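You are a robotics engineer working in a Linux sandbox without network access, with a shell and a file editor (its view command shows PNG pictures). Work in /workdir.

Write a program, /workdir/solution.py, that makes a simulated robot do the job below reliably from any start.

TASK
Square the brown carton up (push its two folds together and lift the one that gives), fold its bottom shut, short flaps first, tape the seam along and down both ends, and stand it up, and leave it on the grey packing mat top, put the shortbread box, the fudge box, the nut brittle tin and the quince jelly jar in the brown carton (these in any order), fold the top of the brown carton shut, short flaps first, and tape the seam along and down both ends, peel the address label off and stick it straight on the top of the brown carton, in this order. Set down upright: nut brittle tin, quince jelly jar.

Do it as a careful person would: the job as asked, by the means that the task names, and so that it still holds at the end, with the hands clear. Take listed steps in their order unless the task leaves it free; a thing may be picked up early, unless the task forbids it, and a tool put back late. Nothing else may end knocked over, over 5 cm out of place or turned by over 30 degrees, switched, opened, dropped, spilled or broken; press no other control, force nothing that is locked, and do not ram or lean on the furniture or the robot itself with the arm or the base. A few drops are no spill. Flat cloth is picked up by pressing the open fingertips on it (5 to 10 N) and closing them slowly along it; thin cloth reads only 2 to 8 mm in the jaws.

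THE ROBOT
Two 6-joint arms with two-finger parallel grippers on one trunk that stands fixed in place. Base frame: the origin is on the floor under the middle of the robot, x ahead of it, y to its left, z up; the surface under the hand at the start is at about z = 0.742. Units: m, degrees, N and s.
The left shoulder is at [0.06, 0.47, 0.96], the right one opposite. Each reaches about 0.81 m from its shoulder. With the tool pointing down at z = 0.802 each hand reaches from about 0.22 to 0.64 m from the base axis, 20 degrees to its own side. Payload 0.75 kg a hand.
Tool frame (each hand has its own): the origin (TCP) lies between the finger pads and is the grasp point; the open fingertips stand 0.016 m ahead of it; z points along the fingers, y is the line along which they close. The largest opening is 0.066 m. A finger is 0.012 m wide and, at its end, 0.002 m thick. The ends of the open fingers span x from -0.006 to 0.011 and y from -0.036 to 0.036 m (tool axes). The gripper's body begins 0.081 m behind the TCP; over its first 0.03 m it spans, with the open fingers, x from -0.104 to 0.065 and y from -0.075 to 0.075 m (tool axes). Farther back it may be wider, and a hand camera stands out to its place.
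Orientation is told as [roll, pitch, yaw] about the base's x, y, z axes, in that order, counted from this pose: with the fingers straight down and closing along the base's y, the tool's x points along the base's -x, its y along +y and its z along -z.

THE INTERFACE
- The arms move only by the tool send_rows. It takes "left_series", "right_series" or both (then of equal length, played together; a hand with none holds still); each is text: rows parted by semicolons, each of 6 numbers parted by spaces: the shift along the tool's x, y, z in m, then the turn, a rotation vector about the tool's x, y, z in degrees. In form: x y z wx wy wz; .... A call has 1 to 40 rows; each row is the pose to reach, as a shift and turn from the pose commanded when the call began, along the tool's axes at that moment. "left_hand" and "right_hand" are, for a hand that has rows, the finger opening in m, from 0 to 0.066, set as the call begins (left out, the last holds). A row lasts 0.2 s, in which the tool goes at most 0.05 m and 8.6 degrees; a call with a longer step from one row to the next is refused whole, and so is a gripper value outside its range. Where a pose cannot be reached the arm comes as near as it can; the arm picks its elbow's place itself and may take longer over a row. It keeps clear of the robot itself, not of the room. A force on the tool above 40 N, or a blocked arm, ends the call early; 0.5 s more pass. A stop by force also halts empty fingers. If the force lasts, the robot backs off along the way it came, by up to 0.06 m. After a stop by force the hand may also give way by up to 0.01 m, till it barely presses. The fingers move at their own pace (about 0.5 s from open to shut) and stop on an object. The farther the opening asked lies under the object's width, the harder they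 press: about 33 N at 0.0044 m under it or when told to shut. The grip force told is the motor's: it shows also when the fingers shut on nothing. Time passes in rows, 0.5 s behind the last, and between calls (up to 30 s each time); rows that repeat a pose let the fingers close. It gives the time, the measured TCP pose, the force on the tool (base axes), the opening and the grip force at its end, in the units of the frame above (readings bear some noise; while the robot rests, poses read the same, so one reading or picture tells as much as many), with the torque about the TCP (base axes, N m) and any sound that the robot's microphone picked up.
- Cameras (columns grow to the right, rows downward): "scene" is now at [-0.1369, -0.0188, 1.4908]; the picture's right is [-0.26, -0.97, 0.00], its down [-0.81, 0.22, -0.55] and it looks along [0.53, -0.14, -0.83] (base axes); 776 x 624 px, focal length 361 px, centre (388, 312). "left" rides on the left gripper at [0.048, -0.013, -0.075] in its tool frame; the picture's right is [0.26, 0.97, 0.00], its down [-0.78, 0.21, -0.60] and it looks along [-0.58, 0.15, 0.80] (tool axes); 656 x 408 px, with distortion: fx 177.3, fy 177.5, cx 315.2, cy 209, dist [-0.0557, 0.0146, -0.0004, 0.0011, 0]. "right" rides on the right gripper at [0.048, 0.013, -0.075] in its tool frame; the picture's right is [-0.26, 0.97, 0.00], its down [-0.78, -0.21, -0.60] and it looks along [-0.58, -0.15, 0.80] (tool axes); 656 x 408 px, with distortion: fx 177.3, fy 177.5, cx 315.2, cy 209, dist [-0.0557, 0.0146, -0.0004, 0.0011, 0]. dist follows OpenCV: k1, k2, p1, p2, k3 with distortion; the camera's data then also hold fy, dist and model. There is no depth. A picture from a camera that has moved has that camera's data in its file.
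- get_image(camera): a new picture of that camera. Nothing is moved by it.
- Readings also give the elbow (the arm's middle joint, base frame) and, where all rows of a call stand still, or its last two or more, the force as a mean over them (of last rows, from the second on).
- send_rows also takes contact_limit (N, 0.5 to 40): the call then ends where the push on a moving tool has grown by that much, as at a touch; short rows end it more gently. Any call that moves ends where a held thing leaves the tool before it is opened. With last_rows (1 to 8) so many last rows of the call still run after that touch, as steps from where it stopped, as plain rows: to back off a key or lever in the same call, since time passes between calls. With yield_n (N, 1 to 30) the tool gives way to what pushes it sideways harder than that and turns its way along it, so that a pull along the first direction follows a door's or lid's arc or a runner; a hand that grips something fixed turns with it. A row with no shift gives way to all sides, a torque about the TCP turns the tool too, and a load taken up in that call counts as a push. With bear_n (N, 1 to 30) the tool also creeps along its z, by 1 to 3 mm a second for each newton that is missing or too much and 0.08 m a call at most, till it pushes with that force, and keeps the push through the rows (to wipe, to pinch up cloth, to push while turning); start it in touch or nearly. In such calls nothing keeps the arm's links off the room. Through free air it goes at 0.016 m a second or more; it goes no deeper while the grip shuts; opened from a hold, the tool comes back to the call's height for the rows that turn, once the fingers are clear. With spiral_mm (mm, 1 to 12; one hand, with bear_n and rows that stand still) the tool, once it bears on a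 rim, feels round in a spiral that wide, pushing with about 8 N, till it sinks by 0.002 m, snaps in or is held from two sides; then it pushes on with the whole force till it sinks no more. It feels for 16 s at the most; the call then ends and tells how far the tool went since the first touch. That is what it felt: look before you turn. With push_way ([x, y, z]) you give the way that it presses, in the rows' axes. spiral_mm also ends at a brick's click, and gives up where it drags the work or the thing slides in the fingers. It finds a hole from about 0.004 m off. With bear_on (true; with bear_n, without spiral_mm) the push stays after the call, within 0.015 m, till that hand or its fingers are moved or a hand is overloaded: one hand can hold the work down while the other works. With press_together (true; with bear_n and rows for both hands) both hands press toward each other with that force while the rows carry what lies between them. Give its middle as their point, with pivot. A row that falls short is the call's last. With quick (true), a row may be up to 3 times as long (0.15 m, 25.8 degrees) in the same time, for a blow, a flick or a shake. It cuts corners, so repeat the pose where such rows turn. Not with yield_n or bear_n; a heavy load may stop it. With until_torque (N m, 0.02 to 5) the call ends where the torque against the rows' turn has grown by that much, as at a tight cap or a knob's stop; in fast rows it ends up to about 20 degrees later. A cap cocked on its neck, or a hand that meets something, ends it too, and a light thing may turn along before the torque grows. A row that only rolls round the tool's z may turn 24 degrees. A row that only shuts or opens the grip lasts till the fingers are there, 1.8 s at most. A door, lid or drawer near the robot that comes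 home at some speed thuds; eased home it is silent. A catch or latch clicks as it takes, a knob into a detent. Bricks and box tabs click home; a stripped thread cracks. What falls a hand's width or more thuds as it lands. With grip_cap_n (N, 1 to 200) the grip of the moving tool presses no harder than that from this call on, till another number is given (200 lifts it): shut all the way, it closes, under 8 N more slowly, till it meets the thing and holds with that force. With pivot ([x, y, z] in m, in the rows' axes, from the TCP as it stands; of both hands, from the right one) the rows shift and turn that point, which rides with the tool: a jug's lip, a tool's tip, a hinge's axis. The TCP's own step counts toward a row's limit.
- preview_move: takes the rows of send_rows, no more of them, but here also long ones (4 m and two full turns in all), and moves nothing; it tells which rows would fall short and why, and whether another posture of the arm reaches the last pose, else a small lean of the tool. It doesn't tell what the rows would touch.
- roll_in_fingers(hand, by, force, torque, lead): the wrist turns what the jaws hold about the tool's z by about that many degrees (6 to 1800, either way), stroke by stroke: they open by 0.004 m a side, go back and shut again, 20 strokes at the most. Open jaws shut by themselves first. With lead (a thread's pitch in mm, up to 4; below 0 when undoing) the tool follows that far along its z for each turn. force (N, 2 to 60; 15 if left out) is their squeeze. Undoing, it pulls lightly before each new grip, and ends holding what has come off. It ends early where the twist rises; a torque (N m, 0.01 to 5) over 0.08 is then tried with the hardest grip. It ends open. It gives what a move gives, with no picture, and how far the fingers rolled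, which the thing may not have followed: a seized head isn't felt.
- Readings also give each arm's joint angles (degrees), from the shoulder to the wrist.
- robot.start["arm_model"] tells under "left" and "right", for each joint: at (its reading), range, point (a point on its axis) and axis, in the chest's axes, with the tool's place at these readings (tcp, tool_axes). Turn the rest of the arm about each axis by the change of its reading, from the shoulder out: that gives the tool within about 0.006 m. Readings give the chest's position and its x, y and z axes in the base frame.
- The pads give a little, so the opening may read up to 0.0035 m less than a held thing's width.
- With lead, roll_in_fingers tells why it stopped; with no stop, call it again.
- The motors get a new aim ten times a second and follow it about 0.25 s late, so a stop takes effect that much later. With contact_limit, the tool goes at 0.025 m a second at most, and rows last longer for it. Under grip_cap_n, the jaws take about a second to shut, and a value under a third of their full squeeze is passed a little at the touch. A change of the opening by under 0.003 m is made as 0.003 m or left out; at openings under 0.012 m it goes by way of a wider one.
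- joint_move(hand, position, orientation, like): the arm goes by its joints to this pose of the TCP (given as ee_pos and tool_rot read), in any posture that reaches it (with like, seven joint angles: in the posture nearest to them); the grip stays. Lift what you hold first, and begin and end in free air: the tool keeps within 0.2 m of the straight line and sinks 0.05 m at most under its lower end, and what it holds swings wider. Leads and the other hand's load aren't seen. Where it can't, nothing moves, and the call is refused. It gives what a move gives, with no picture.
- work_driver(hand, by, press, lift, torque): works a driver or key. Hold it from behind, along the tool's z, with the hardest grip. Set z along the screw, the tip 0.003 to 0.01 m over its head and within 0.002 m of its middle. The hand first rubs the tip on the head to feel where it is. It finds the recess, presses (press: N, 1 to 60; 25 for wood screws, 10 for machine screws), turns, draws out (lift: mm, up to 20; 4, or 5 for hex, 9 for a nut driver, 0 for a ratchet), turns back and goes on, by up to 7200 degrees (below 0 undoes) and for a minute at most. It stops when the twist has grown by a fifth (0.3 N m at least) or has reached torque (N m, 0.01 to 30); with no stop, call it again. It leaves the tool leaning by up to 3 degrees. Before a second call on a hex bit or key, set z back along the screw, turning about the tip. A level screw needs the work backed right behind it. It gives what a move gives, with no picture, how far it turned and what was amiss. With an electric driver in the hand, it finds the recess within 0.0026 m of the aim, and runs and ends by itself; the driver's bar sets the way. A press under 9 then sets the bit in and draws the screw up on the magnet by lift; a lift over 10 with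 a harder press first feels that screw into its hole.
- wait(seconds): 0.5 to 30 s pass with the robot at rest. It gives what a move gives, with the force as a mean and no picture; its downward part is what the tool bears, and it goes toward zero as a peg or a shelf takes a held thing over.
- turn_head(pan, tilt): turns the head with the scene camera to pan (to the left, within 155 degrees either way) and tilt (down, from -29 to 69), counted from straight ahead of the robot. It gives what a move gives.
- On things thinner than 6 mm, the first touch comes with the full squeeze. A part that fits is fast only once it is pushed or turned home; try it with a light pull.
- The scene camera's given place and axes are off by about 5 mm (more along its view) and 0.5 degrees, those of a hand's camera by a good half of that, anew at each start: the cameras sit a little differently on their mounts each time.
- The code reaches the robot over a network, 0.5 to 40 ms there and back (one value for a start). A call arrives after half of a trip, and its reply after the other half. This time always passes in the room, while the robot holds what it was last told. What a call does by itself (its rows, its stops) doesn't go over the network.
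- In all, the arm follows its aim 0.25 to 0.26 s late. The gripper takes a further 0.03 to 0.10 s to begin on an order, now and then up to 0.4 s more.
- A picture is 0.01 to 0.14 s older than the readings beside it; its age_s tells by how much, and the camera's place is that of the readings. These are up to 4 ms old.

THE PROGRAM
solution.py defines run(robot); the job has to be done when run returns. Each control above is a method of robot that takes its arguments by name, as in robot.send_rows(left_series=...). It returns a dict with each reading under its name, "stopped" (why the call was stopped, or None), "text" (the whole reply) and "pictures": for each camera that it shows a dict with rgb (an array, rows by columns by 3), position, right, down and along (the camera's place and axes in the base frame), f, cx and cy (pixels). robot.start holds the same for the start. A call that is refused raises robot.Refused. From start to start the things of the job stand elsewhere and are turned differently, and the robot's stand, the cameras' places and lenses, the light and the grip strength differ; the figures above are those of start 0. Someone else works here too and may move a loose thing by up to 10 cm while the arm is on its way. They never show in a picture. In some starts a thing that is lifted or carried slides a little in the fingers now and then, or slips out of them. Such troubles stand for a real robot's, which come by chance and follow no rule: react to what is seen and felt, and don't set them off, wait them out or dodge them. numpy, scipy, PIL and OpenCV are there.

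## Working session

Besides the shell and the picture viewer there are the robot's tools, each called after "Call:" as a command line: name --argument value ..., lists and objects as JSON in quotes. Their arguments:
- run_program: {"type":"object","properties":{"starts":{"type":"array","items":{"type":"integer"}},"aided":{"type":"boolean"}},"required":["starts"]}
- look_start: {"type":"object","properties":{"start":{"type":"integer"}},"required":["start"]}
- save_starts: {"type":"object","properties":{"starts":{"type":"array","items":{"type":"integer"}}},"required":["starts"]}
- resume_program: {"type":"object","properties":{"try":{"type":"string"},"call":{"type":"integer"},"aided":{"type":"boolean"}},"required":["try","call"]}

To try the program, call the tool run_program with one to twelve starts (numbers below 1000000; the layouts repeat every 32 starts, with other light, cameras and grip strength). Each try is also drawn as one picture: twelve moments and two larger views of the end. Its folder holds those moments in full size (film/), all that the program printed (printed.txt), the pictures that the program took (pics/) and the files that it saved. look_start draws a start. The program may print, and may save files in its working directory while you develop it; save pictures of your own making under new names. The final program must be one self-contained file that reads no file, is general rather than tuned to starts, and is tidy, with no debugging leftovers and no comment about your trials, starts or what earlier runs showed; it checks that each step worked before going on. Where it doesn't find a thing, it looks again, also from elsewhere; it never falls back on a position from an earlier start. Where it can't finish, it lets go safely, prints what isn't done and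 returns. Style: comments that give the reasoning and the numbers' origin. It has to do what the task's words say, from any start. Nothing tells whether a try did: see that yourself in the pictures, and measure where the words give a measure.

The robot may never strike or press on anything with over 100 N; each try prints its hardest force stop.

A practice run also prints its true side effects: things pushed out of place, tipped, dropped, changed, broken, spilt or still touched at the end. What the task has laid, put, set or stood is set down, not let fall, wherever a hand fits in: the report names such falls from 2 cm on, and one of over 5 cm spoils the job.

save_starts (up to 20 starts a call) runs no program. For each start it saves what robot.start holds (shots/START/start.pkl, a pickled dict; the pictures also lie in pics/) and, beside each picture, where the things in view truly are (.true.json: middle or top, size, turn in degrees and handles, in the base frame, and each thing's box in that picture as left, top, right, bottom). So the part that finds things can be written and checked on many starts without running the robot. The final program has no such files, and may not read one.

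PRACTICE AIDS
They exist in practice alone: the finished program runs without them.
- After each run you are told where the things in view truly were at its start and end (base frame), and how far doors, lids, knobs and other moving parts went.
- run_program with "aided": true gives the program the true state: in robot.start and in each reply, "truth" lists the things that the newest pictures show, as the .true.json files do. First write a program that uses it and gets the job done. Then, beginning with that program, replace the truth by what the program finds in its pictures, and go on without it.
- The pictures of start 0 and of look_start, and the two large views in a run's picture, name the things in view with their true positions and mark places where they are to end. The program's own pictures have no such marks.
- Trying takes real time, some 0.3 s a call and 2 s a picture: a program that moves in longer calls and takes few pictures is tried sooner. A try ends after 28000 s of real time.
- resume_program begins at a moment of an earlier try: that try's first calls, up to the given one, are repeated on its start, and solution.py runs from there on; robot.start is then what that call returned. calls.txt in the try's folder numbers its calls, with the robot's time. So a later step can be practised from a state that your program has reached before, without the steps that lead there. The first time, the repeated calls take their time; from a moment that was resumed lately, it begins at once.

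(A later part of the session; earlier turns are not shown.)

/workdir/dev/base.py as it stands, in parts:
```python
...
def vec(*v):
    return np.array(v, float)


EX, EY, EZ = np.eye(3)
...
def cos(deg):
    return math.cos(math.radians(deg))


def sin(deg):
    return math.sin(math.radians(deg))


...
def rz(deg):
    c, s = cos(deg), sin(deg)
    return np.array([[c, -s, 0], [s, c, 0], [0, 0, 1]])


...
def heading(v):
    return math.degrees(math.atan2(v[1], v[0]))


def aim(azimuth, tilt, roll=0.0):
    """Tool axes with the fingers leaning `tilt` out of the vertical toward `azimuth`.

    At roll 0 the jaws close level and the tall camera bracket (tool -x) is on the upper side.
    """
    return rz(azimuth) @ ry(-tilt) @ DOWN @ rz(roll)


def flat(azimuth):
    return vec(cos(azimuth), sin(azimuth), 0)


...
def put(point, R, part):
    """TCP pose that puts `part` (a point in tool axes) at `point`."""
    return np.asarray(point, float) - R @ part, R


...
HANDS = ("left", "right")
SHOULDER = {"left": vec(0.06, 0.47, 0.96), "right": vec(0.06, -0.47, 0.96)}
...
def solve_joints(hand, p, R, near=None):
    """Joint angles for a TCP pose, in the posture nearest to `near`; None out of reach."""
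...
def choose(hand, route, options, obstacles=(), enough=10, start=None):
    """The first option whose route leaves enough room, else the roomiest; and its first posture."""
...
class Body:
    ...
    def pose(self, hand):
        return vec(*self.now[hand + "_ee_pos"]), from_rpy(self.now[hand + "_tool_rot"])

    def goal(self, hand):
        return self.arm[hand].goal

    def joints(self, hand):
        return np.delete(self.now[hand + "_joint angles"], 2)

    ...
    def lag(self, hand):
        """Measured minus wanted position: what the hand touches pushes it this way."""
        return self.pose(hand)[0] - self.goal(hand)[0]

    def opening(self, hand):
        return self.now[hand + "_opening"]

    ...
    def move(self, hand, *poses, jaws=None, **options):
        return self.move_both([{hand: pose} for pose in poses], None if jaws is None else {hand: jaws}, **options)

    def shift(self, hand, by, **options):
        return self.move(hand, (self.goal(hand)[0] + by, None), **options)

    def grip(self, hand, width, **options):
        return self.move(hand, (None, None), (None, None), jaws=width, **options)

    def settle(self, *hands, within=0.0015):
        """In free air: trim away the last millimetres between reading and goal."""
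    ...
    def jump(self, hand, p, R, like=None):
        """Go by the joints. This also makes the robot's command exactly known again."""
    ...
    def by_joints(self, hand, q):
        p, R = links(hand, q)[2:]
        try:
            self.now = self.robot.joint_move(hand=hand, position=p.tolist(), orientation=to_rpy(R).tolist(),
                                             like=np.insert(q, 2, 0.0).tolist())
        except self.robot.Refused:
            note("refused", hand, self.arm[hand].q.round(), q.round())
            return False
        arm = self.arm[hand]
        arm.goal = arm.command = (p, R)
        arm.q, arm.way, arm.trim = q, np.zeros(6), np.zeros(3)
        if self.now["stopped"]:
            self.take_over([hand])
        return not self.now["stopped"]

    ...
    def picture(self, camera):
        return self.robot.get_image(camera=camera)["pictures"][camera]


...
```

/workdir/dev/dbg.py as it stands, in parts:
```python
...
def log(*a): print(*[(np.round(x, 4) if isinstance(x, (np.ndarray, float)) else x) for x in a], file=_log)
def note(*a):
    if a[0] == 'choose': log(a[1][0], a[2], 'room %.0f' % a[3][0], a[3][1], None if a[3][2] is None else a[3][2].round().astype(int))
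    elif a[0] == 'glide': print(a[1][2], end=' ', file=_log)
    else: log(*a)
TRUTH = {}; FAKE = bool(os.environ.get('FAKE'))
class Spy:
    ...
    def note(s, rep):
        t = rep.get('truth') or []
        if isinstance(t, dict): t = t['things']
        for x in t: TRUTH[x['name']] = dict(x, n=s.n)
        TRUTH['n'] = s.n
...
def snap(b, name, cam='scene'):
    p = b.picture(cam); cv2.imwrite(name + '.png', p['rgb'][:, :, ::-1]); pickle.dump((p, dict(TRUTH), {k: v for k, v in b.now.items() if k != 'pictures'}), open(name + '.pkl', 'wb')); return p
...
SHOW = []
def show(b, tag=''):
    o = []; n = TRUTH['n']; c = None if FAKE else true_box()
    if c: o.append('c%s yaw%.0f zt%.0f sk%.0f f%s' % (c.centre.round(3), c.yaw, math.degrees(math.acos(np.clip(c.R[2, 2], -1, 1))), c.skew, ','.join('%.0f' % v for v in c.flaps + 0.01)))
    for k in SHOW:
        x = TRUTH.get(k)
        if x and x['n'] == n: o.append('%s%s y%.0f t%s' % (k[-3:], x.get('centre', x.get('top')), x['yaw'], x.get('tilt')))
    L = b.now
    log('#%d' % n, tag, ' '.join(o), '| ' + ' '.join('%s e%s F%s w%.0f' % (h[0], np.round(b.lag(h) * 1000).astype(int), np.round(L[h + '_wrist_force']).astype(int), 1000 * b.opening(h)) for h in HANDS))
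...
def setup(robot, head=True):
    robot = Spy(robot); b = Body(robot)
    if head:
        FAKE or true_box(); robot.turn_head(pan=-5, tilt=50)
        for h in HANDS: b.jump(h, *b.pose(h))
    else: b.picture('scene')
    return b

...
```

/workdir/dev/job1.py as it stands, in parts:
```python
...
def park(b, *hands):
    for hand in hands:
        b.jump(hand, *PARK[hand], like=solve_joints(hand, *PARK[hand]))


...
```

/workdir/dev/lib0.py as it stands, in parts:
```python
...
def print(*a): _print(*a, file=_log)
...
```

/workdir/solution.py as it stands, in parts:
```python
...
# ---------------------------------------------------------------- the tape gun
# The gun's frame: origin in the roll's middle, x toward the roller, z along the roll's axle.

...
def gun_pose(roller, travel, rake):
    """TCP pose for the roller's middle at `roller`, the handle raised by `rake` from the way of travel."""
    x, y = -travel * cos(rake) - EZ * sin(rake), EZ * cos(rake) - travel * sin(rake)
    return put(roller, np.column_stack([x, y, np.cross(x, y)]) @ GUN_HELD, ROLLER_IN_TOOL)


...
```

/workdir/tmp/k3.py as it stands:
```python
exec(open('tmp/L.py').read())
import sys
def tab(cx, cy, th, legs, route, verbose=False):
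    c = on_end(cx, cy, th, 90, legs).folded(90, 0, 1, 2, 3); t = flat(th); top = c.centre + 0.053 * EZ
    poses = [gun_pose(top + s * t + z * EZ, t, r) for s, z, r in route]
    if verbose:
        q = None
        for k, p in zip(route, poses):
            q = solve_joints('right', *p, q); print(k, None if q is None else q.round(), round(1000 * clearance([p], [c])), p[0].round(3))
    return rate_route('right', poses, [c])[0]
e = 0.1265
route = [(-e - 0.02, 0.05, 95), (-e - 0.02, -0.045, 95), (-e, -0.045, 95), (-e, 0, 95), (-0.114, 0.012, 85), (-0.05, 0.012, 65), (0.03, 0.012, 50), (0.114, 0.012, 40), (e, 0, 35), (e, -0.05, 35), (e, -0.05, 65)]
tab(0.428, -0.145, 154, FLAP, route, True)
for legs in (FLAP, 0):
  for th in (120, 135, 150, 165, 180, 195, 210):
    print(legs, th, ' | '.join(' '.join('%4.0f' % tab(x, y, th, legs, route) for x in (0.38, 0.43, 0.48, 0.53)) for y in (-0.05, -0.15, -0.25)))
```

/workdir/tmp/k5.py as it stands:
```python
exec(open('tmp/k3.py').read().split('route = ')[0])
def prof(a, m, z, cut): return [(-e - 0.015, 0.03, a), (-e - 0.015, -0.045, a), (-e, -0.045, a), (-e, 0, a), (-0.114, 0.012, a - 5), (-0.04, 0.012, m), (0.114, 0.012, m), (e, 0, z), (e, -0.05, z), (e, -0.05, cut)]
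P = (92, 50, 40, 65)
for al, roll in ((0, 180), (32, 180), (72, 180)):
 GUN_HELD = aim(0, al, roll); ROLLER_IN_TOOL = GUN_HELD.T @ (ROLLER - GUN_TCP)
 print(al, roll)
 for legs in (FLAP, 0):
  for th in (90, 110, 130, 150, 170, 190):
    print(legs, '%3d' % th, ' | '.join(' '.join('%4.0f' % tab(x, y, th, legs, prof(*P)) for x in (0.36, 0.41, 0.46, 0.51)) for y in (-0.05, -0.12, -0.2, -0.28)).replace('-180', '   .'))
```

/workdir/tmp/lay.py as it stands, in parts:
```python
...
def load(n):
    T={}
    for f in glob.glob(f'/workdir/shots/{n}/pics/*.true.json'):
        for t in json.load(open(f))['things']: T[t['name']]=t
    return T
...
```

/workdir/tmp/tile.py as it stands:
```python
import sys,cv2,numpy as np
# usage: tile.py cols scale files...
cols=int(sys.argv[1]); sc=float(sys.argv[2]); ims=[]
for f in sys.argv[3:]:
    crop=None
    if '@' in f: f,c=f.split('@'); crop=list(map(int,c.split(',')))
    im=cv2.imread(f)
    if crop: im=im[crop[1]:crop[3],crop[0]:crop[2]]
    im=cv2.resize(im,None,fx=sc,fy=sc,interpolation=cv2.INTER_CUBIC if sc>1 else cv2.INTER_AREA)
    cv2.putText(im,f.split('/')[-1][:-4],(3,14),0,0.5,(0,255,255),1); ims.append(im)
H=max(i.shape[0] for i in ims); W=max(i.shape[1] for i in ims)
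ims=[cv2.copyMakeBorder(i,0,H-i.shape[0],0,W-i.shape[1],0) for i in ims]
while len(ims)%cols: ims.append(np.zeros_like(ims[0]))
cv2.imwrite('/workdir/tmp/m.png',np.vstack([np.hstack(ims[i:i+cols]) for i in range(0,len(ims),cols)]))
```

```bash
cd /workdir && sed -i 's/for al, roll in .*/for al, roll in ((0, 0), (15, 0), (15, 180)):/; s/(90, 110, 130, 150, 170, 190)/(90, 105, 120, 135, 150, 170, 190)/' tmp/k5.py && python3 tmp/k5.py; python3 - <<'EOF'
import pickle
S=pickle.load(open('/workdir/shots/0/start.pkl','rb'))
print([j['range'] for j in S['arm_model']['right']['joints']] if 'joints' in S['arm_model']['right'] else S['arm_model']['right'])
EOF
```

```text
0 0
0.075  90    .    .    .    . |    .    .    .    . |   13   19   17   11 |   -3   -8  -10  -11
0.075 105    .    .    .    . |   19    9    2   -3 |  -12  -93  -91  -90 |  -93  -88  -85  -81
0.075 120   -4  -12  -96  -97 |  -91  -88  -86  -83 |  -87  -82  -77  -73 |  -85  -78  -70  -63
0.075 135  -83  -79  -74  -70 |  -79  -72  -66  -59 |  -76  -67  -58  -49 |  -75  -64  -51  -38
0.075 150  -64  -55  -45  -35 |  -61  -51  -39  -26 |  -61  -47  -31  -15 |  -65  -42  -17   -1
0.075 170  -26  -11    1    . |  -24   -6    9    . |  -20    6   13    . |   -7   -3    4    .
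0.075 190   17    .    .    . |    8    .    .    . |   -1    7    .    . |   -1    8    .    .
0  90    .    .    .    . |    .    .    .    . |    6   14   11    5 |   -8  -10  -11  -12
0 105    .    .    .    . |   12    4   -1   -5 |  -13  -89  -86  -84 |  -89  -84  -79  -75
0 120   -6  -13  -88  -88 |  -86  -82  -79  -75 |  -82  -76  -71  -65 |  -79  -71  -64  -56
0 135  -76  -71  -66  -60 |  -72  -65  -58  -51 |  -69  -60  -51  -43 |  -68  -56  -44  -33
0 150  -57  -48  -39  -30 |  -54  -44  -34  -24 |  -53  -40  -27  -15 |  -55  -35  -17   -3
0 170  -23  -11   -1    . |  -22   -7    5    . |  -19    3   11    6 |  -13   -6    2    6
0 190   14    .    .    . |    6    7    .    . |   -4    5    .    . |   -3    5    .    .
15 0
0.075  90    .    .    .    . |    .    .    .    . |   16    8    .    . |  -55  -52 -114 -114
0.075 105    .    .    .    . |    8    .    .    . | -115  -45  -47  -40 |  -12    8   -9  -37
0.075 120  -23 -117 -101    . |  -33 -111   -2    4 |   10 -106  -42  -38 |   14 -103  -99  -96
0.075 135  -10 -108    7  -10 |  -38  -53 -100  -52 |  -47  -98  -93  -88 |  -29  -96  -88  -78
0.075 150  -98  -94  -89  -85 |  -94  -88  -80  -68 |  -95  -85  -72  -58 |  -35  -90  -68  -43
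0.075 170  -67  -51    .    . |  -69  -48    .    . |  -33  -46   -2    . |  -87  -21    4    .
0.075 190    .    .    .    . |    8    .    .    . |   -1    .    .    . |   -9    .    .    .
0  90    .    .    .    . |    .    .    .    . |   11    7    .    . |   -5   -9  -11  -12
0 105    .    .    .    . |    7    4    .    . |  -14 -108 -107 -107 | -108 -104 -101  -99
0 120   -3  -13 -113 -116 | -107 -105 -103 -102 | -103  -99  -96  -92 | -100  -95  -89  -84
0 135 -101  -98  -95  -94 |  -96  -91  -87  -82 |  -93  -86  -79  -73 |  -92  -83  -73  -63
0 150  -85  -78  -71  -64 |  -81  -73  -64  -55 |  -81  -70  -57  -45 |  -84  -68  -50  -32
0 170  -53  -40  -25    . |  -53  -36  -18    . |  -58  -30   -6    . |  -81  -11   -3    .
0 190   -2    .    .    . |    2    .    .    . |  -11   -2    .    . |   -9   -2    .    .
15 180
0.075  90    .    .    .    . |    .    .    .    . |   16    8    .    . |  -55  -52  -21  -28
0.075 105    .    .    .    . |    8    .    .    . |  -27  -43  -47  -40 |  -12    8   -9  -37
0.075 120  -23  -13  -47    . |  -33  -41   -2    4 |   10  -52  -42  -38 |   14  -54  -56  -47
0.075 135  -10  -55    7  -10 |  -38  -53  -47  -52 |  -47  -52  -25  -29 |  -29  -50  -19   -5
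0.075 150  -51  -36  -39  -32 |  -28  -28  -16   -5 |  -38   -6    2    5 |  -35  -45  -25    3
0.075 170    4    4    .    . |   -8   -2    .    . |  -33  -23    5    . |  -61  -21    4    .
0.075 190    .    .    .    . |    8    .    .    . |   -1    .    .    . |  -18    .    .    .
0  90    .    .    .    . |    .    .    .    . |   11    7    .    . |   -5    2    6    8
0 105    .    .    .    . |    7    4    .    . |   -0    3    2   -1 |  -45  -24  -14  -10
0 120    9    8    2   -9 |    1   -5  -10  -15 |  -21  -10   -5   -7 |  -24   -8   -2   -1
0 135  -11  -10  -11  -19 |   -6   -6   -4   -4 |   -5   -3   -0    2 |  -10   -3    3    5
0 150   -2   -2   -2   -2 |   -1    3    4    4 |   -2    4    8   10 |   -3    6   11   14
0 170    7   10   11    . |   11   13   14    . |   -1    6    9    . |  -59   -9   -3    .
0 190   15    .    .    . |    2    .    .    . |  -11   -2    .    . |  -17   -2    .    .
{'at': [60.8, 17.32, 0.0, 67.31, 0.0, 96.23, 60.43], 'range': [[-175.0, 175.0], [-104.0, 70.0], [0.0, 0.0], [2.0, 178.0], [-175.0, 175.0], [-105.0, 126.0], [-175.0, 175.0]], 'point': [[0.06, -0.47, -0.048], [0.06, -0.47, 0.0], [0.06, -0.47, 0.0], [0.1313, -0.3424, 0.2687], [0.2285, -0.1686, 0.2874], [0.277, -0.0817, 0.2967], [0.2763, -0.0831, 0.192]], 'axis': [[0.0, 0.0, 1.0], [-0.8729, 0.4879, 0.0], [0.0, 0.0, 0.0], [-0.8729, 0.4879, 0.0], [0.4857, 0.8691, 0.0935], [-0.8729, 0.4879, -0.0001], [-0.0073, -0.0133, -0.9999]], 'slides': [False, False, False, False, False, False, False], 'tcp': [0.2756, -0.0843, 0.097], 'tool_axes': [[-1.0, -0.0056, 0.0066], [-0.0057, 0.9999, -0.0132], [-0.0065, -0.0133, -0.9999]]}
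```

```bash
cd /workdir && cat > dev/job2.py <<'EOF'


# ---------------------------------------------------------------- the tape gun
# The gun's frame: origin in the roll's middle, x toward the roller, z along the roll's axle.

ROLLER, ROLLER_RADIUS = vec(0.110, -0.058, 0), 0.0125
GUN_GRIP = vec(-0.088, -0.027, -0.006)


def gun_pose(roller, travel, rake, sag=-4.0):
    """TCP pose for the roller's middle at `roller`, the handle raised by `rake` from the way of travel."""
    x, y = -travel * cos(rake) - EZ * sin(rake), EZ * cos(rake) - travel * sin(rake)
    held = aim(0, sag, 180)
    return put(roller, np.column_stack([x, y, np.cross(x, y)]) @ held, held.T @ (ROLLER - GUN_GRIP))


def grip_handle(b, roll, yaw, reverse):
    p, R = roll + rz(yaw) @ GUN_GRIP, aim(yaw, 0, reverse)
    b.jump("right", p + 0.12 * EZ, R, like=solve_joints("right", p, R))
    b.move("right", (p + 0.06 * EZ, R), jaws=0.045)
    b.settle("right")
    b.move("right", (p, R), step=0.015)
    b.grip("right", 0.0); show(b, 'grip')


def turn_gun(b, roll, yaw, to):
    grip_handle(b, roll, yaw, 0)
    b.move("right", *[(roll + rz(a) @ GUN_GRIP, aim(a, 0)) for a in np.linspace(yaw, to, 5)], step=0.01)
    b.grip("right", 0.045)
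    b.shift("right", 0.1 * EZ); show(b, 'turned')


def take_gun(b, roll, yaw):
    to = heading(roll + rz(yaw) @ GUN_GRIP - SHOULDER["right"]) + 24
    if to > yaw:
        turn_gun(b, roll, yaw, to)
        yaw = to
    grip_handle(b, roll, yaw, 180)
    b.move("right", *[(b.goal("right")[0] + (0.2 * sin(a) * EZ + 0.1 * (1 - cos(a)) * flat(yaw)), None) for a in range(15, 91, 15)], step=0.02)
    b.shift("right", 0.08 * EZ); show(b, 'up')
EOF
cat > dev/e16.py <<'EOF'


look = true_carton
def gun_true(b, tag):
    snap(b, tag); g = TRUTH['red tape gun']; p, R = b.pose('right'); c = vec(*g['centre']); h = vec(*g['handles'][0]) if g.get('handles') else c
    log(tag, 'fresh' if g['n'] == TRUTH['n'] else 'STALE', 'c in tool', R.T @ (c - p), 'h in tool', R.T @ (h - p), g['yaw'], g.get('tilt'), b.joints('right').round(), 'w', b.opening('right'), 'lag', b.lag('right'))
def run(robot):
    b = setup(robot); SHOW[:] = ['red tape gun']
    park(b, *HANDS); FAKE or b.picture('scene')
    try:
        g = TRUTH['red tape gun']; log(g); take_gun(b, vec(*g['centre']) + rz(g['yaw']) @ vec(0.0305, 0.009, 0), g['yaw']); gun_true(b, 'hang')
        t = flat(154); top = vec(0.428, -0.145, 0.92)
        def at(s, z, rake, sag=-4): return gun_pose(top + s * t + z * EZ, t, rake, sag)
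        e = 0.114 + ROLLER_RADIUS
        def tape(): return [at(-e - 0.03, 0.0, 90), at(-e - 0.03, 0.0, 90, -35), at(-e - 0.025, -0.045, 95), at(-e, -0.045, 95), at(-e, 0, 95), at(-0.114, 0.012, 85), at(-0.08, 0.012, 60), at(0, 0.012, 45), at(0.114, 0.012, 40), at(e, 0, 25), at(e, -0.05, 25)]
        _, q = choose('right', tape, [()], [])
        b.jump('right', *tape()[0], like=q); gun_true(b, 'level'); snap(b, 'level_r', 'right')
        b.move('right', tape()[1], tape()[2]); gun_true(b, 'first'); snap(b, 'first_r', 'right')
        for k in (6, 7, 8, 10):
            b.move('right', tape()[k]); gun_true(b, 'k%d' % k)
        snap(b, 'last_r', 'right')
    except Stuck as e: log('STUCK', e)
EOF
./mk job1 job2 e16 && python3 dev/fake.py 4 && cut -c1-170 tmp/fake/log.txt | grep -v follow
```

```text
fake 4 ok: calls 24 time 36
{'name': 'red tape gun', 'centre': [0.47900000000000004, -0.46299999999999997, 0.769], 'yaw': 5.0, 'tilt': 0, 'handles': [[0.387, -0.488, 0.769]], 'n': 5}
#9 grip gun[0.47900000000000004, -0.46299999999999997, 0.769] y5 t0 | l e[-1  0 -5] F[0 1 0] w66 r e[0 0 0] F[0 0 1] w0
#12 turned gun[0.47900000000000004, -0.46299999999999997, 0.769] y5 t0 | l e[-1  0 -5] F[0 1 0] w66 r e[0 0 0] F[0 0 1] w45
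#16 grip gun[0.47900000000000004, -0.46299999999999997, 0.769] y5 t0 | l e[-1  0 -5] F[0 1 0] w66 r e[0 0 0] F[0 0 1] w0
#18 up gun[0.47900000000000004, -0.46299999999999997, 0.769] y5 t0 | l e[-1  0 -5] F[0 1 0] w66 r e[0 0 0] F[0 0 1] w0
hang fresh c in tool [-0.0438 -0.027   0.274 ] h in tool [-0.1385 -0.0374  0.274 ] 5.0 0 [ -0.  23.  62.   0.  96. 158.] w 0.0 lag [-0. -0.  0.]
r tape room 17 () [  9  24  87 -72 -60  63]
level fresh c in tool [ 0.3202 -0.0028 -0.2863] h in tool [ 0.3187  0.069  -0.3489] 5.0 0 [  9.  25.  87. -72. -60.  63.] w 0.0 lag [ 0.0015  0.0005 -0.0154]
first fresh c in tool [ 0.2813 -0.0118 -0.2898] h in tool [ 0.2831  0.0597 -0.3529] 5.0 0 [  8.  29.  88. -69. -62.  61.] w 0.0 lag [-0.0001  0.      0.0002]
k6 fresh c in tool [ 0.3721  0.0215 -0.2962] h in tool [ 0.3319  0.0836 -0.3563] 5.0 0 [ 26.   2. 118. -56. -51.  16.] w 0.0 lag [-0.0001 -0.      0.0002]
k7 fresh c in tool [ 0.4244  0.0154 -0.2999] h in tool [ 0.3694  0.0661 -0.359 ] 5.0 0 [ 47.  -5. 132. -29. -44. -22.] w 0.0 lag [-0.     -0.      0.0002]
k8 fresh c in tool [ 0.5119 -0.0365 -0.3059] h in tool [ 0.4527  0.0096 -0.3647] 5.0 0 [ 74.  -5. 135.  11. -42. -58.] w 0.0 lag [ 0.  0. -0.]
k10 fresh c in tool [ 0.5028 -0.0086 -0.3033] h in tool [ 0.4336  0.0218 -0.3614] 5.0 0 [ 83.  14. 137.  18. -64. -74.] w 0.0 lag [-0.0001 -0.0011 -0.0015]
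```

Call:
run_program --starts '[4,26]' --aided true

```text
start 4: the program ran to its end; ended at 28 s after 23 calls; force stops 0; side effects: parcel gun is still touched; picture: runs/031_start4/film.png
truly, at the start (base frame, m): grey packing mat top top [0.46, -0.16, 0.741], turned -90.0 degrees; shortbread box middle [0.419, 0.221, 0.76], turned -85.0 degrees; brown carton inside top [0.415, -0.085, 0.82], turned -90.0 degrees; fudge box middle [0.31, 0.113, 0.758], turned 94.0 degrees; nut brittle tin middle [0.491, 0.116, 0.771], turned -117.0 degrees; quince jelly jar middle [0.486, 0.243, 0.769], turned -96.0 degrees; address label middle [0.58, 0.15, 0.815], turned -90.0 degrees; brown carton left bottom flap middle [0.375, -0.05, 0.75], turned to 0.0 degrees (shut 90.0, open 0.0); brown carton front bottom flap middle [0.371, -0.085, 0.743], turned to 0.0 degrees (shut 90.0, open 0.0); brown carton back bottom flap middle [0.371, -0.235, 0.752], turned to 0.0 degrees (shut 90.0, open 0.0); brown carton left wall middle [0.46, -0.05, 0.75], turned to 2.0 degrees (shut 90.0, open 0.0); brown carton back wall middle [0.46, -0.235, 0.752], turned to 178.0 degrees (shut 90.0, open 0.0); label feeder middle [0.606, 0.15, 0.777], turned -90.0 degrees; brown carton left top flap middle [0.545, -0.05, 0.75], turned to 0.0 degrees (shut 90.0, open 0.0); brown carton front top flap middle [0.549, -0.085, 0.743], turned to 0.0 degrees (shut 90.0, open 0.0)
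truly, at the end (base frame, m): grey packing mat top top [0.46, -0.16, 0.741], turned -90.0 degrees; shortbread box middle [0.419, 0.221, 0.76], turned -85.0 degrees; brown carton inside top [0.415, -0.085, 0.82], turned -90.0 degrees; fudge box middle [0.31, 0.113, 0.758], turned 94.0 degrees; nut brittle tin middle [0.491, 0.116, 0.771], turned -117.0 degrees; quince jelly jar middle [0.486, 0.243, 0.769], turned -96.0 degrees; address label middle [0.58, 0.15, 0.815], turned -90.0 degrees; red tape gun middle [0.663, -0.421, 1.285], turned 34.0 degrees
truly, parts that move: brown carton left bottom flap turns from 90 (shut) to 0 (open) degrees: 0 at the start, 0 to 0 on the way, 0 at the end; brown carton front bottom flap turns from 90 (shut) to 0 (open) degrees: 0 at the start, 0 to 0 on the way, 0 at the end; brown carton back bottom flap turns from 90 (shut) to 0 (open) degrees: 0 at the start, 0 to 0 on the way, 0 at the end; brown carton left wall turns from 90 (shut) to 0 (open) degrees: 2 at the start, 2 to 2 on the way, 2 at the end; brown carton back wall turns from 90 (shut) to 0 (open) degrees: 178 at the start, 178 to 178 on the way, 178 at the end; brown carton left top flap turns from 90 (shut) to 0 (open) degrees: 0 at the start, 0 to 0 on the way, 0 at the end; brown carton front top flap turns from 90 (shut) to 0 (open) degrees: 0 at the start, 0 to 0 on the way, 0 at the end; brown carton back top flap turns from 90 (shut) to 0 (open) degrees: 0 at the start, 0 to 0 on the way, 0 at the end

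start 26: the program ran to its end; ended at 30 s after 25 calls; force stops 0; side effects: parcel gun is still touched; picture: runs/031_start26/film.png
truly, at the start (base frame, m): grey packing mat top top [0.46, -0.11, 0.741], turned -90.0 degrees; shortbread box middle [0.315, 0.218, 0.76], turned 80.0 degrees; brown carton inside top [0.415, -0.035, 0.82], turned -90.0 degrees; fudge box middle [0.446, 0.148, 0.758], turned -69.0 degrees; nut brittle tin middle [0.624, 0.066, 0.772], turned 6.0 degrees; quince jelly jar middle [0.51, 0.304, 0.769], turned 175.0 degrees; address label middle [0.58, 0.2, 0.815], turned -90.0 degrees; brown carton back bottom flap middle [0.371, -0.185, 0.752], turned to 0.0 degrees (shut 90.0, open 0.0); brown carton front bottom flap middle [0.371, -0.035, 0.743], turned to 0.0 degrees (shut 90.0, open 0.0); brown carton back wall middle [0.46, -0.185, 0.752], turned to 178.0 degrees (shut 90.0, open 0.0); brown carton left bottom flap middle [0.375, 0.0, 0.75], turned to 0.0 degrees (shut 90.0, open 0.0); brown carton left wall middle [0.46, 0.0, 0.75], turned to 2.0 degrees (shut 90.0, open 0.0); brown carton back top flap middle [0.549, -0.185, 0.752], turned to 0.0 degrees (shut 90.0, open 0.0); brown carton front top flap middle [0.549, -0.035, 0.743], turned to 0.0 degrees (shut 90.0, open 0.0); brown carton left top flap middle [0.545, 0.0, 0.75], turned to 0.0 degrees (shut 90.0, open 0.0); red tape gun middle [0.479, -0.413, 0.769], turned 5.0 degrees
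truly, at the end (base frame, m): grey packing mat top top [0.46, -0.11, 0.741], turned -90.0 degrees; shortbread box middle [0.315, 0.218, 0.76], turned 80.0 degrees; brown carton inside top [0.415, -0.035, 0.82], turned -90.0 degrees; fudge box middle [0.446, 0.148, 0.758], turned -69.0 degrees; nut brittle tin middle [0.624, 0.066, 0.772], turned 6.0 degrees; quince jelly jar middle [0.51, 0.304, 0.769], turned 175.0 degrees; address label middle [0.58, 0.2, 0.815], turned -90.0 degrees; red tape gun middle [0.66, -0.404, 1.277], turned 48.0 degrees; label feeder middle [0.606, 0.2, 0.777], turned -90.0 degrees
truly, parts that move: brown carton back bottom flap turns from 90 (shut) to 0 (open) degrees: 0 at the start, 0 to 0 on the way, 0 at the end; brown carton front bottom flap turns from 90 (shut) to 0 (open) degrees: 0 at the start, 0 to 0 on the way, 0 at the end; brown carton back wall turns from 90 (shut) to 0 (open) degrees: 178 at the start, 178 to 178 on the way, 178 at the end; brown carton left bottom flap turns from 90 (shut) to 0 (open) degrees: 0 at the start, 0 to 0 on the way, 0 at the end; brown carton left wall turns from 90 (shut) to 0 (open) degrees: 2 at the start, 2 to 2 on the way, 2 at the end; brown carton back top flap turns from 90 (shut) to 0 (open) degrees: 0 at the start, 0 to 0 on the way, 0 at the end; brown carton front top flap turns from 90 (shut) to 0 (open) degrees: 0 at the start, 0 to 0 on the way, 0 at the end; brown carton left top flap turns from 90 (shut) to 0 (open) degrees: 0 at the start, 0 to 0 on the way, 0 at the end
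```

```bash
cd /workdir && ./lg 40 230
```

```text
== runs/031_start26
{'name': 'red tape gun', 'centre': [0.479, -0.413, 0.769], 'size': [0.307, 0.125, 0.058], 'yaw': 5.0, 'tilt': 0, 'foot_top_z': [0.74, 0.798], 'handles': [[0.387, -0.438, 0.769]], 'n': 6}
#11 grip c[ 0.46  -0.11   0.747] yaw-90 zt90 sk2 f0,0,0,0,0,0,0,0 gun[0.479, -0.415, 0.769] y6 t0 | l e[ 0  0 -5] F[ 3 -1  2] w66 r e[ 0  0 -3] F[2 0 8] w22
#14 turned c[ 0.46  -0.11   0.747] yaw-90 zt90 sk2 f0,0,0,0,0,0,0,0 gun[0.488, -0.428, 0.769] y28 t0 | l e[ 0  0 -6] F[ 3 -2  1] w66 r e[ 2 -1 -1] F[ 1  1 -3] w45
#19 grip c[ 0.46  -0.11   0.747] yaw-90 zt90 sk2 f0,0,0,0,0,0,0,0 gun[0.488, -0.427, 0.769] y27 t0 | l e[ 0  0 -6] F[ 1 -1  0] w66 r e[ 0  0 -1] F[1 0 6] w22
#21 up c[ 0.46  -0.11   0.747] yaw-90 zt90 sk2 f0,0,0,0,0,0,0,0 gun[0.569, -0.373, 1.008] y35 t38 | l e[ 0  0 -6] F[ 1 -1  0] w66 r e[-1  1 -7] F[-8 -1 -6] w22
hang fresh c in tool [ 0.0553 -0.0211  0.0278] h in tool [-0.0185  0.0035 -0.0273] 35.0 38 [  6.  24.  60.  -0.  96. 157.] w 0.0217 lag [-0.0011  0.0009 -0.0065]
r tape room 17 () [  9  24  87 -72 -60  63]
refused right [  6.  24.  60.   0.  96. 157.] [  9.  24.  87. -72. -60.  63.]
refused right [  7.   0.  73. -36.  18. 110.] [  9.  24.  87. -72. -60.  63.]
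STUCK the right arm finds no way to [ 0.599 -0.222  1.118]
== runs/031_start4
{'name': 'red tape gun', 'centre': [0.479, -0.463, 0.769], 'size': [0.307, 0.125, 0.058], 'yaw': 5.0, 'tilt': 0, 'foot_top_z': [0.74, 0.798], 'handles': [[0.387, -0.488, 0.769]], 'n': 6}
#10 grip c[ 0.46  -0.16   0.747] yaw-90 zt90 sk2 f0,0,0,0,0,0,0,0 gun[0.479, -0.462, 0.769] y6 t0 | l e[-1 -1 -6] F[ 2 -1  2] w66 r e[ 1  0 -1] F[2 0 5] w22
#13 turned c[ 0.46  -0.16   0.747] yaw-90 zt90 sk2 f0,0,0,0,0,0,0,0 gun[0.482, -0.472, 0.769] y22 t0 | l e[-1 -1 -6] F[ 2 -2  1] w66 r e[ 1 -2  0] F[-1  0 -4] w45
#17 grip c[ 0.46  -0.16   0.747] yaw-90 zt90 sk2 f0,0,0,0,0,0,0,0 gun[0.482, -0.471, 0.769] y22 t0 | l e[-1 -1 -6] F[ 2 -1  2] w66 r e[1 0 0] F[ 3 -2  4] w22
#19 up c[ 0.46  -0.16   0.747] yaw-90 zt90 sk2 f0,0,0,0,0,0,0,0 gun[0.567, -0.439, 0.996] y20 t50 | l e[-1  0 -6] F[2 0 1] w66 r e[ 0  0 -8] F[-7 -1 -7] w22
hang fresh c in tool [ 0.0472 -0.0171  0.0384] h in tool [-0.0131 -0.001  -0.0327] 20.0 50 [ -0.  24.  62.  -0.  95. 158.] w 0.0218 lag [ 0.0003 -0.0001 -0.0079]
r tape room 17 () [  9  24  87 -72 -60  63]
refused right [ -0.  23.  62.   0.  96. 158.] [  9.  24.  87. -72. -60.  63.]
refused right [  4.   0.  74. -36.  18. 111.] [  9.  24.  87. -72. -60.  63.]
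STUCK the right arm finds no way to [ 0.599 -0.222  1.118]
```

```bash
cd /workdir && grep -i refus runs/031_start4/calls.txt | cut -c1-400; tail -5 runs/031_start4/calls.txt | cut -c1-300
python3 - <<'EOF'
import re
s=open('/workdir/dev/base.py').read()
s=s.replace('''        except self.robot.Refused:
            note("refused", hand, self.arm[hand].q.round(), q.round())''','''        except self.robot.Refused as e:
            note("refused", hand, self.arm[hand].q.round(), q.round(), str(e)[:300])''')
open('/workdir/dev/base.py','w').write(s)
s=open('/workdir/dev/job2.py').read()
s+='''    for q in ((-25, 10, 70, 0, 90, 80), (-25, 10, 85, 0, 40, 0), (-25, 10, 90, 0, -15, 0), (-25, 10, 90, 0, -78, 0), (-10, 10, 90, 0, -35, 0)):
        b.by_joints("right", vec(*q)); gun_true(b, 'q%d' % q[4])
'''
open('/workdir/dev/job2.py','w').write(s)
s=open('/workdir/dev/e16.py').read()
s=s.replace("; gun_true(b, 'hang')","").replace("at(-e - 0.03, 0.0, 90, -35)","at(-e - 0.03, 0.0, 90)")
s=s.replace("'h in tool', R.T @ (h - p),", "'h in tool', R.T @ (h - p), 'alpha %.0f' % heading((R.T @ (c - h))[[0, 2]]),")
open('/workdir/dev/e16.py','w').write(s)
EOF
./mk job1 job2 e16 && python3 dev/fake.py 4
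```

```text
17 20.5 s send_rows
18 24.0 s send_rows
19 25.1 s send_rows
20 25.1 s get_image
21 28.0 s joint_move
fake 4 ok: calls 29 time 45
```

Call:
run_program --starts '[4,26]' --aided true

```text
start 4: the program ran to its end; ended at 43 s after 44 calls; force stops 0; side effects: parcel gun is still touched; picture: runs/032_start4/film.png
truly, at the start (base frame, m): grey packing mat top top [0.46, -0.16, 0.741], turned -90.0 degrees; shortbread box middle [0.419, 0.221, 0.76], turned -85.0 degrees; brown carton inside top [0.415, -0.085, 0.82], turned -90.0 degrees; fudge box middle [0.31, 0.113, 0.758], turned 94.0 degrees; nut brittle tin middle [0.491, 0.116, 0.771], turned -117.0 degrees; quince jelly jar middle [0.486, 0.243, 0.769], turned -96.0 degrees; address label middle [0.58, 0.15, 0.815], turned -90.0 degrees; brown carton left bottom flap middle [0.375, -0.05, 0.75], turned to 0.0 degrees (shut 90.0, open 0.0); brown carton front bottom flap middle [0.371, -0.085, 0.743], turned to 0.0 degrees (shut 90.0, open 0.0); brown carton back bottom flap middle [0.371, -0.235, 0.752], turned to 0.0 degrees (shut 90.0, open 0.0); brown carton left wall middle [0.46, -0.05, 0.75], turned to 2.0 degrees (shut 90.0, open 0.0); brown carton back wall middle [0.46, -0.235, 0.752], turned to 178.0 degrees (shut 90.0, open 0.0); label feeder middle [0.606, 0.15, 0.777], turned -90.0 degrees; brown carton left top flap middle [0.545, -0.05, 0.75], turned to 0.0 degrees (shut 90.0, open 0.0); brown carton front top flap middle [0.549, -0.085, 0.743], turned to 0.0 degrees (shut 90.0, open 0.0)
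truly, at the end (base frame, m): grey packing mat top top [0.46, -0.16, 0.741], turned -90.0 degrees; shortbread box middle [0.419, 0.221, 0.76], turned -85.0 degrees; brown carton inside top [0.415, -0.085, 0.82], turned -90.0 degrees; fudge box middle [0.31, 0.113, 0.758], turned 94.0 degrees; nut brittle tin middle [0.491, 0.116, 0.771], turned -117.0 degrees; quince jelly jar middle [0.486, 0.243, 0.769], turned -96.0 degrees; address label middle [0.58, 0.15, 0.815], turned -90.0 degrees; red tape gun middle [0.194, -0.042, 0.97], turned -40.0 degrees; brown carton left bottom flap middle [0.375, -0.05, 0.75], turned to 0.0 degrees (shut 90.0, open 0.0); brown carton front bottom flap middle [0.371, -0.085, 0.743], turned to 0.0 degrees (shut 90.0, open 0.0); brown carton left wall middle [0.46, -0.05, 0.75], turned to 2.0 degrees (shut 90.0, open 0.0); brown carton back bottom flap middle [0.371, -0.235, 0.752], turned to 0.0 degrees (shut 90.0, open 0.0); brown carton back wall middle [0.46, -0.235, 0.752], turned to 178.0 degrees (shut 90.0, open 0.0)
truly, parts that move: brown carton left bottom flap turns from 90 (shut) to 0 (open) degrees: 0 at the start, 0 to 0 on the way, 0 at the end; brown carton front bottom flap turns from 90 (shut) to 0 (open) degrees: 0 at the start, 0 to 0 on the way, 0 at the end; brown carton back bottom flap turns from 90 (shut) to 0 (open) degrees: 0 at the start, 0 to 0 on the way, 0 at the end; brown carton left wall turns from 90 (shut) to 0 (open) degrees: 2 at the start, 2 to 2 on the way, 2 at the end; brown carton back wall turns from 90 (shut) to 0 (open) degrees: 178 at the start, 178 to 178 on the way, 178 at the end; brown carton left top flap turns from 90 (shut) to 0 (open) degrees: 0 at the start, 0 to 0 on the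 way, 0 at the end; brown carton front top flap turns from 90 (shut) to 0 (open) degrees: 0 at the start, 0 to 0 on the way, 0 at the end; brown carton back top flap turns from 90 (shut) to 0 (open) degrees: 0 at the start, 0 to 0 on the way, 0 at the end

start 26: the program ran to its end; ended at 45 s after 46 calls; force stops 0; side effects: parcel gun is still touched; picture: runs/032_start26/film.png
truly, at the start (base frame, m): grey packing mat top top [0.46, -0.11, 0.741], turned -90.0 degrees; shortbread box middle [0.315, 0.218, 0.76], turned 80.0 degrees; brown carton inside top [0.415, -0.035, 0.82], turned -90.0 degrees; fudge box middle [0.446, 0.148, 0.758], turned -69.0 degrees; nut brittle tin middle [0.624, 0.066, 0.772], turned 6.0 degrees; quince jelly jar middle [0.51, 0.304, 0.769], turned 175.0 degrees; address label middle [0.58, 0.2, 0.815], turned -90.0 degrees; brown carton back bottom flap middle [0.371, -0.185, 0.752], turned to 0.0 degrees (shut 90.0, open 0.0); brown carton front bottom flap middle [0.371, -0.035, 0.743], turned to 0.0 degrees (shut 90.0, open 0.0); brown carton back wall middle [0.46, -0.185, 0.752], turned to 178.0 degrees (shut 90.0, open 0.0); brown carton left bottom flap middle [0.375, 0.0, 0.75], turned to 0.0 degrees (shut 90.0, open 0.0); brown carton left wall middle [0.46, 0.0, 0.75], turned to 2.0 degrees (shut 90.0, open 0.0); brown carton back top flap middle [0.549, -0.185, 0.752], turned to 0.0 degrees (shut 90.0, open 0.0); brown carton front top flap middle [0.549, -0.035, 0.743], turned to 0.0 degrees (shut 90.0, open 0.0); brown carton left top flap middle [0.545, 0.0, 0.75], turned to 0.0 degrees (shut 90.0, open 0.0); red tape gun middle [0.479, -0.413, 0.769], turned 5.0 degrees
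truly, at the end (base frame, m): grey packing mat top top [0.46, -0.11, 0.741], turned -90.0 degrees; shortbread box middle [0.315, 0.218, 0.76], turned 80.0 degrees; brown carton inside top [0.415, -0.035, 0.82], turned -90.0 degrees; fudge box middle [0.446, 0.148, 0.758], turned -69.0 degrees; nut brittle tin middle [0.624, 0.066, 0.772], turned 6.0 degrees; quince jelly jar middle [0.51, 0.304, 0.769], turned 175.0 degrees; address label middle [0.58, 0.2, 0.815], turned -90.0 degrees; red tape gun middle [0.24, -0.069, 0.963], turned -43.0 degrees; brown carton left bottom flap middle [0.375, 0.0, 0.75], turned to 0.0 degrees (shut 90.0, open 0.0); brown carton front bottom flap middle [0.371, -0.035, 0.743], turned to 0.0 degrees (shut 90.0, open 0.0); brown carton back bottom flap middle [0.371, -0.185, 0.752], turned to 0.0 degrees (shut 90.0, open 0.0); brown carton left wall middle [0.46, 0.0, 0.75], turned to 2.0 degrees (shut 90.0, open 0.0); brown carton back wall middle [0.46, -0.185, 0.752], turned to 178.0 degrees (shut 90.0, open 0.0); brown carton left top flap middle [0.545, 0.0, 0.75], turned to 0.0 degrees (shut 90.0, open 0.0); brown carton front top flap middle [0.549, -0.035, 0.743], turned to 0.0 degrees (shut 90.0, open 0.0); brown carton back top flap middle [0.549, -0.185, 0.752], turned to 0.0 degrees (shut 90.0, open 0.0)
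truly, parts that move: brown carton back bottom flap turns from 90 (shut) to 0 (open) degrees: 0 at the start, 0 to 0 on the way, 0 at the end; brown carton front bottom flap turns from 90 (shut) to 0 (open) degrees: 0 at the start, 0 to 0 on the way, 0 at the end; brown carton back wall turns from 90 (shut) to 0 (open) degrees: 178 at the start, 178 to 178 on the way, 178 at the end; brown carton left bottom flap turns from 90 (shut) to 0 (open) degrees: 0 at the start, 0 to 0 on the way, 0 at the end; brown carton left wall turns from 90 (shut) to 0 (open) degrees: 2 at the start, 2 to 2 on the way, 2 at the end; brown carton back top flap turns from 90 (shut) to 0 (open) degrees: 0 at the start, 0 to 0 on the way, 0 at the end; brown carton front top flap turns from 90 (shut) to 0 (open) degrees: 0 at the start, 0 to 0 on the way, 0 at the end; brown carton left top flap turns from 90 (shut) to 0 (open) degrees: 0 at the start, 0 to 0 on the way, 0 at the end
```

```bash
cd /workdir && ./lg 14 330
```

```text
== runs/032_start26
#19 grip c[ 0.46  -0.11   0.747] yaw-90 zt90 sk2 f0,0,0,0,0,0,0,0 gun[0.488, -0.427, 0.769] y27 t0 | l e[ 0  0 -6] F[ 1 -1  0] w66 r e[ 0  1 -1] F[1 0 7] w22
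#21 up c[ 0.46  -0.11   0.747] yaw-90 zt90 sk2 f0,0,0,0,0,0,0,0 gun[0.569, -0.373, 1.008] y35 t37 | l e[ 0  0 -6] F[ 2 -2  0] w66 r e[-1  1 -6] F[-8 -1 -6] w22
q90 fresh c in tool [ 0.0609 -0.0177  0.0289] h in tool [-0.0171  0.0021 -0.0226] alpha 33 72.0 35 [-25.  12.  70.  -1.  90.  80.] w 0.0217 lag [ 0.0029 -0.0029 -0.0194]
q40 fresh c in tool [ 0.0587 -0.0178  0.0368] h in tool [-0.0167 -0.0063 -0.0191] alpha 37 140.0 78 [-25.  13.  85.   0.  40.   0.] w 0.0217 lag [ 0.0021 -0.0002 -0.0289]
q-15 fresh c in tool [ 0.066  -0.0373  0.0361] h in tool [-0.0099 -0.0207 -0.0175] alpha 35 -24.0 127 [-25.  13.  90.   1. -14.  -1.] w 0.0217 lag [ 0.0088 -0.0048 -0.0338]
q-78 fresh c in tool [ 0.0715 -0.0537  0.0226] h in tool [-0.0082 -0.0277 -0.0225] alpha 30 -30.0 174 [-25.  12.  90.   0. -77.   0.] w 0.022 lag [ 0.0187 -0.0086 -0.0256]
q-35 fresh c in tool [ 0.0655 -0.043  -0.0163] h in tool [-0.0252 -0.0285  0.0096] alpha -16 11.0 96 [-10.  12.  90.   0. -35.   0.] w 0.0217 lag [ 0.0133 -0.0016 -0.0312]
r tape room 21 () [  9  24  87 -72 -60  63]
level fresh c in tool [ 0.045  -0.0463 -0.0287] h in tool [-0.0469 -0.0305 -0.0102] alpha -11 -134.0 82 [  9.  25.  88. -72. -59.  64.] w 0.0217 lag [ 0.0006  0.0008 -0.0165]
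first fresh c in tool [ 0.0432 -0.0468 -0.0289] h in tool [-0.0487 -0.0304 -0.0105] alpha -11 -158.0 82 [  8.  30.  88. -69. -62.  62.] w 0.0217 lag [ 0.0011  0.0004 -0.0092]
k6 fresh c in tool [ 0.0654 -0.0454 -0.029 ] h in tool [-0.0247 -0.0299 -0.0049] alpha -15 -50.0 82 [ 26.   3. 118. -56. -51.  17.] w 0.0217 lag [ 0.0015 -0.0002 -0.0096]
k7 fresh c in tool [ 0.0769 -0.0377 -0.0291] h in tool [-0.0128 -0.0228 -0.0006] alpha -18 -46.0 82 [ 46.  -5. 132. -31. -44. -19.] w 0.0217 lag [ 0.0007 -0.001  -0.0088]
k8 fresh c in tool [ 0.0808 -0.0294 -0.0256] h in tool [-0.0077 -0.0136  0.0032] alpha -18 -45.0 81 [ 75.  -5. 135.  11. -42. -57.] w 0.0217 lag [-0.0029 -0.0004 -0.0044]
k10 fresh c in tool [ 0.0859 -0.0257 -0.0257] h in tool [-0.0023 -0.0068  0.0046] alpha -19 -43.0 83 [ 83.  14. 137.  18. -63. -72.] w 0.0217 lag [ 0.0009 -0.0005 -0.002 ]
== runs/032_start4
#17 grip c[ 0.46  -0.16   0.747] yaw-90 zt90 sk2 f0,0,0,0,0,0,0,0 gun[0.482, -0.471, 0.769] y22 t0 | l e[-1 -1 -6] F[ 2 -1  2] w66 r e[1 0 0] F[ 3 -2  4] w22
#19 up c[ 0.46  -0.16   0.747] yaw-90 zt90 sk2 f0,0,0,0,0,0,0,0 gun[0.567, -0.439, 0.996] y20 t50 | l e[-1  0 -6] F[2 0 1] w66 r e[ 0  0 -8] F[-7 -1 -7] w22
q90 fresh c in tool [ 0.0466 -0.0195  0.0382] h in tool [-0.0129 -0.0006 -0.0344] alpha 51 67.0 53 [-25.  12.  70.  -0.  90.  80.] w 0.0218 lag [ 0.003  -0.0022 -0.0186]
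q40 fresh c in tool [ 0.0479 -0.0171  0.0354] h in tool [-0.013   0.0044 -0.0334] alpha 48 -122.0 90 [-25.  13.  85.  -0.  41.   1.] w 0.0218 lag [ 0.0026 -0.0001 -0.0281]
q-15 fresh c in tool [ 0.0479 -0.0065  0.0373] h in tool [-0.0141  0.0119 -0.0327] alpha 48 -25.0 139 [-25.  12.  90.  -1. -14.   1.] w 0.0218 lag [ 0.0089 -0.0035 -0.0331]
q-78 fresh c in tool [ 0.0481 -0.001  -0.0208] h in tool [-0.0402  0.0178  0.0092] alpha -19 -26.0 135 [-25.  12.  90.   0. -77.   0.] w 0.0218 lag [ 0.0176 -0.0082 -0.024 ]
q-35 fresh c in tool [ 0.0479 -0.0049 -0.0213] h in tool [-0.0396  0.0165  0.0099] alpha -20 -49.0 92 [-10.  12.  90.  -0. -34.   1.] w 0.0218 lag [ 0.0117 -0.0018 -0.0291]
r tape room 21 () [  9  24  87 -72 -60  63]
level fresh c in tool [ 0.0544 -0.0118 -0.0165] h in tool [-0.0326  0.0092  0.0172] alpha -21 -116.0 71 [  9.  25.  88. -73. -59.  64.] w 0.0218 lag [ 0.0001  0.001  -0.0176]
first fresh c in tool [ 0.0545 -0.0111 -0.0157] h in tool [-0.0322  0.0093  0.0171] alpha -21 -128.0 72 [  8.  30.  88. -69. -62.  62.] w 0.0218 lag [ 0.0005  0.0008 -0.0074]
k6 fresh c in tool [ 0.0479 -0.009  -0.0161] h in tool [-0.0404  0.0122  0.0147] alpha -19 -56.0 75 [ 26.   3. 118. -56. -51.  17.] w 0.0218 lag [ 0.0002  0.0016 -0.0094]
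k7 fresh c in tool [ 0.042  -0.0094 -0.0153] h in tool [-0.0466  0.0116  0.0133] alpha -18 -47.0 78 [ 47.  -4. 132. -29. -43. -20.] w 0.0218 lag [ 0.0006  0.0003 -0.0083]
k8 fresh c in tool [ 0.0378 -0.0103 -0.0169] h in tool [-0.0503  0.0098  0.0107] alpha -17 -43.0 80 [ 74.  -5. 135.  10. -42. -57.] w 0.0218 lag [-0.0009 -0.0004 -0.0052]
k10 fresh c in tool [ 0.0346 -0.0111 -0.0166] h in tool [-0.0549  0.0085  0.0097] alpha -16 -40.0 83 [ 84.  14. 137.  18. -63. -72.] w 0.0218 lag [-0.0002 -0.0018 -0.006 ]
```

```bash
cd /workdir && R=runs/032_start4; python3 tmp/tile.py 3 1 $R/first.png@200,60,700,420 $R/k7.png@200,60,700,420 $R/k10.png@200,60,700,420 $R/first_r.png@78,0,578,408 $R/last_r.png@78,0,578,408 runs/032_start26/first_r.png@78,0,578,408
```

```text
(no output)
```

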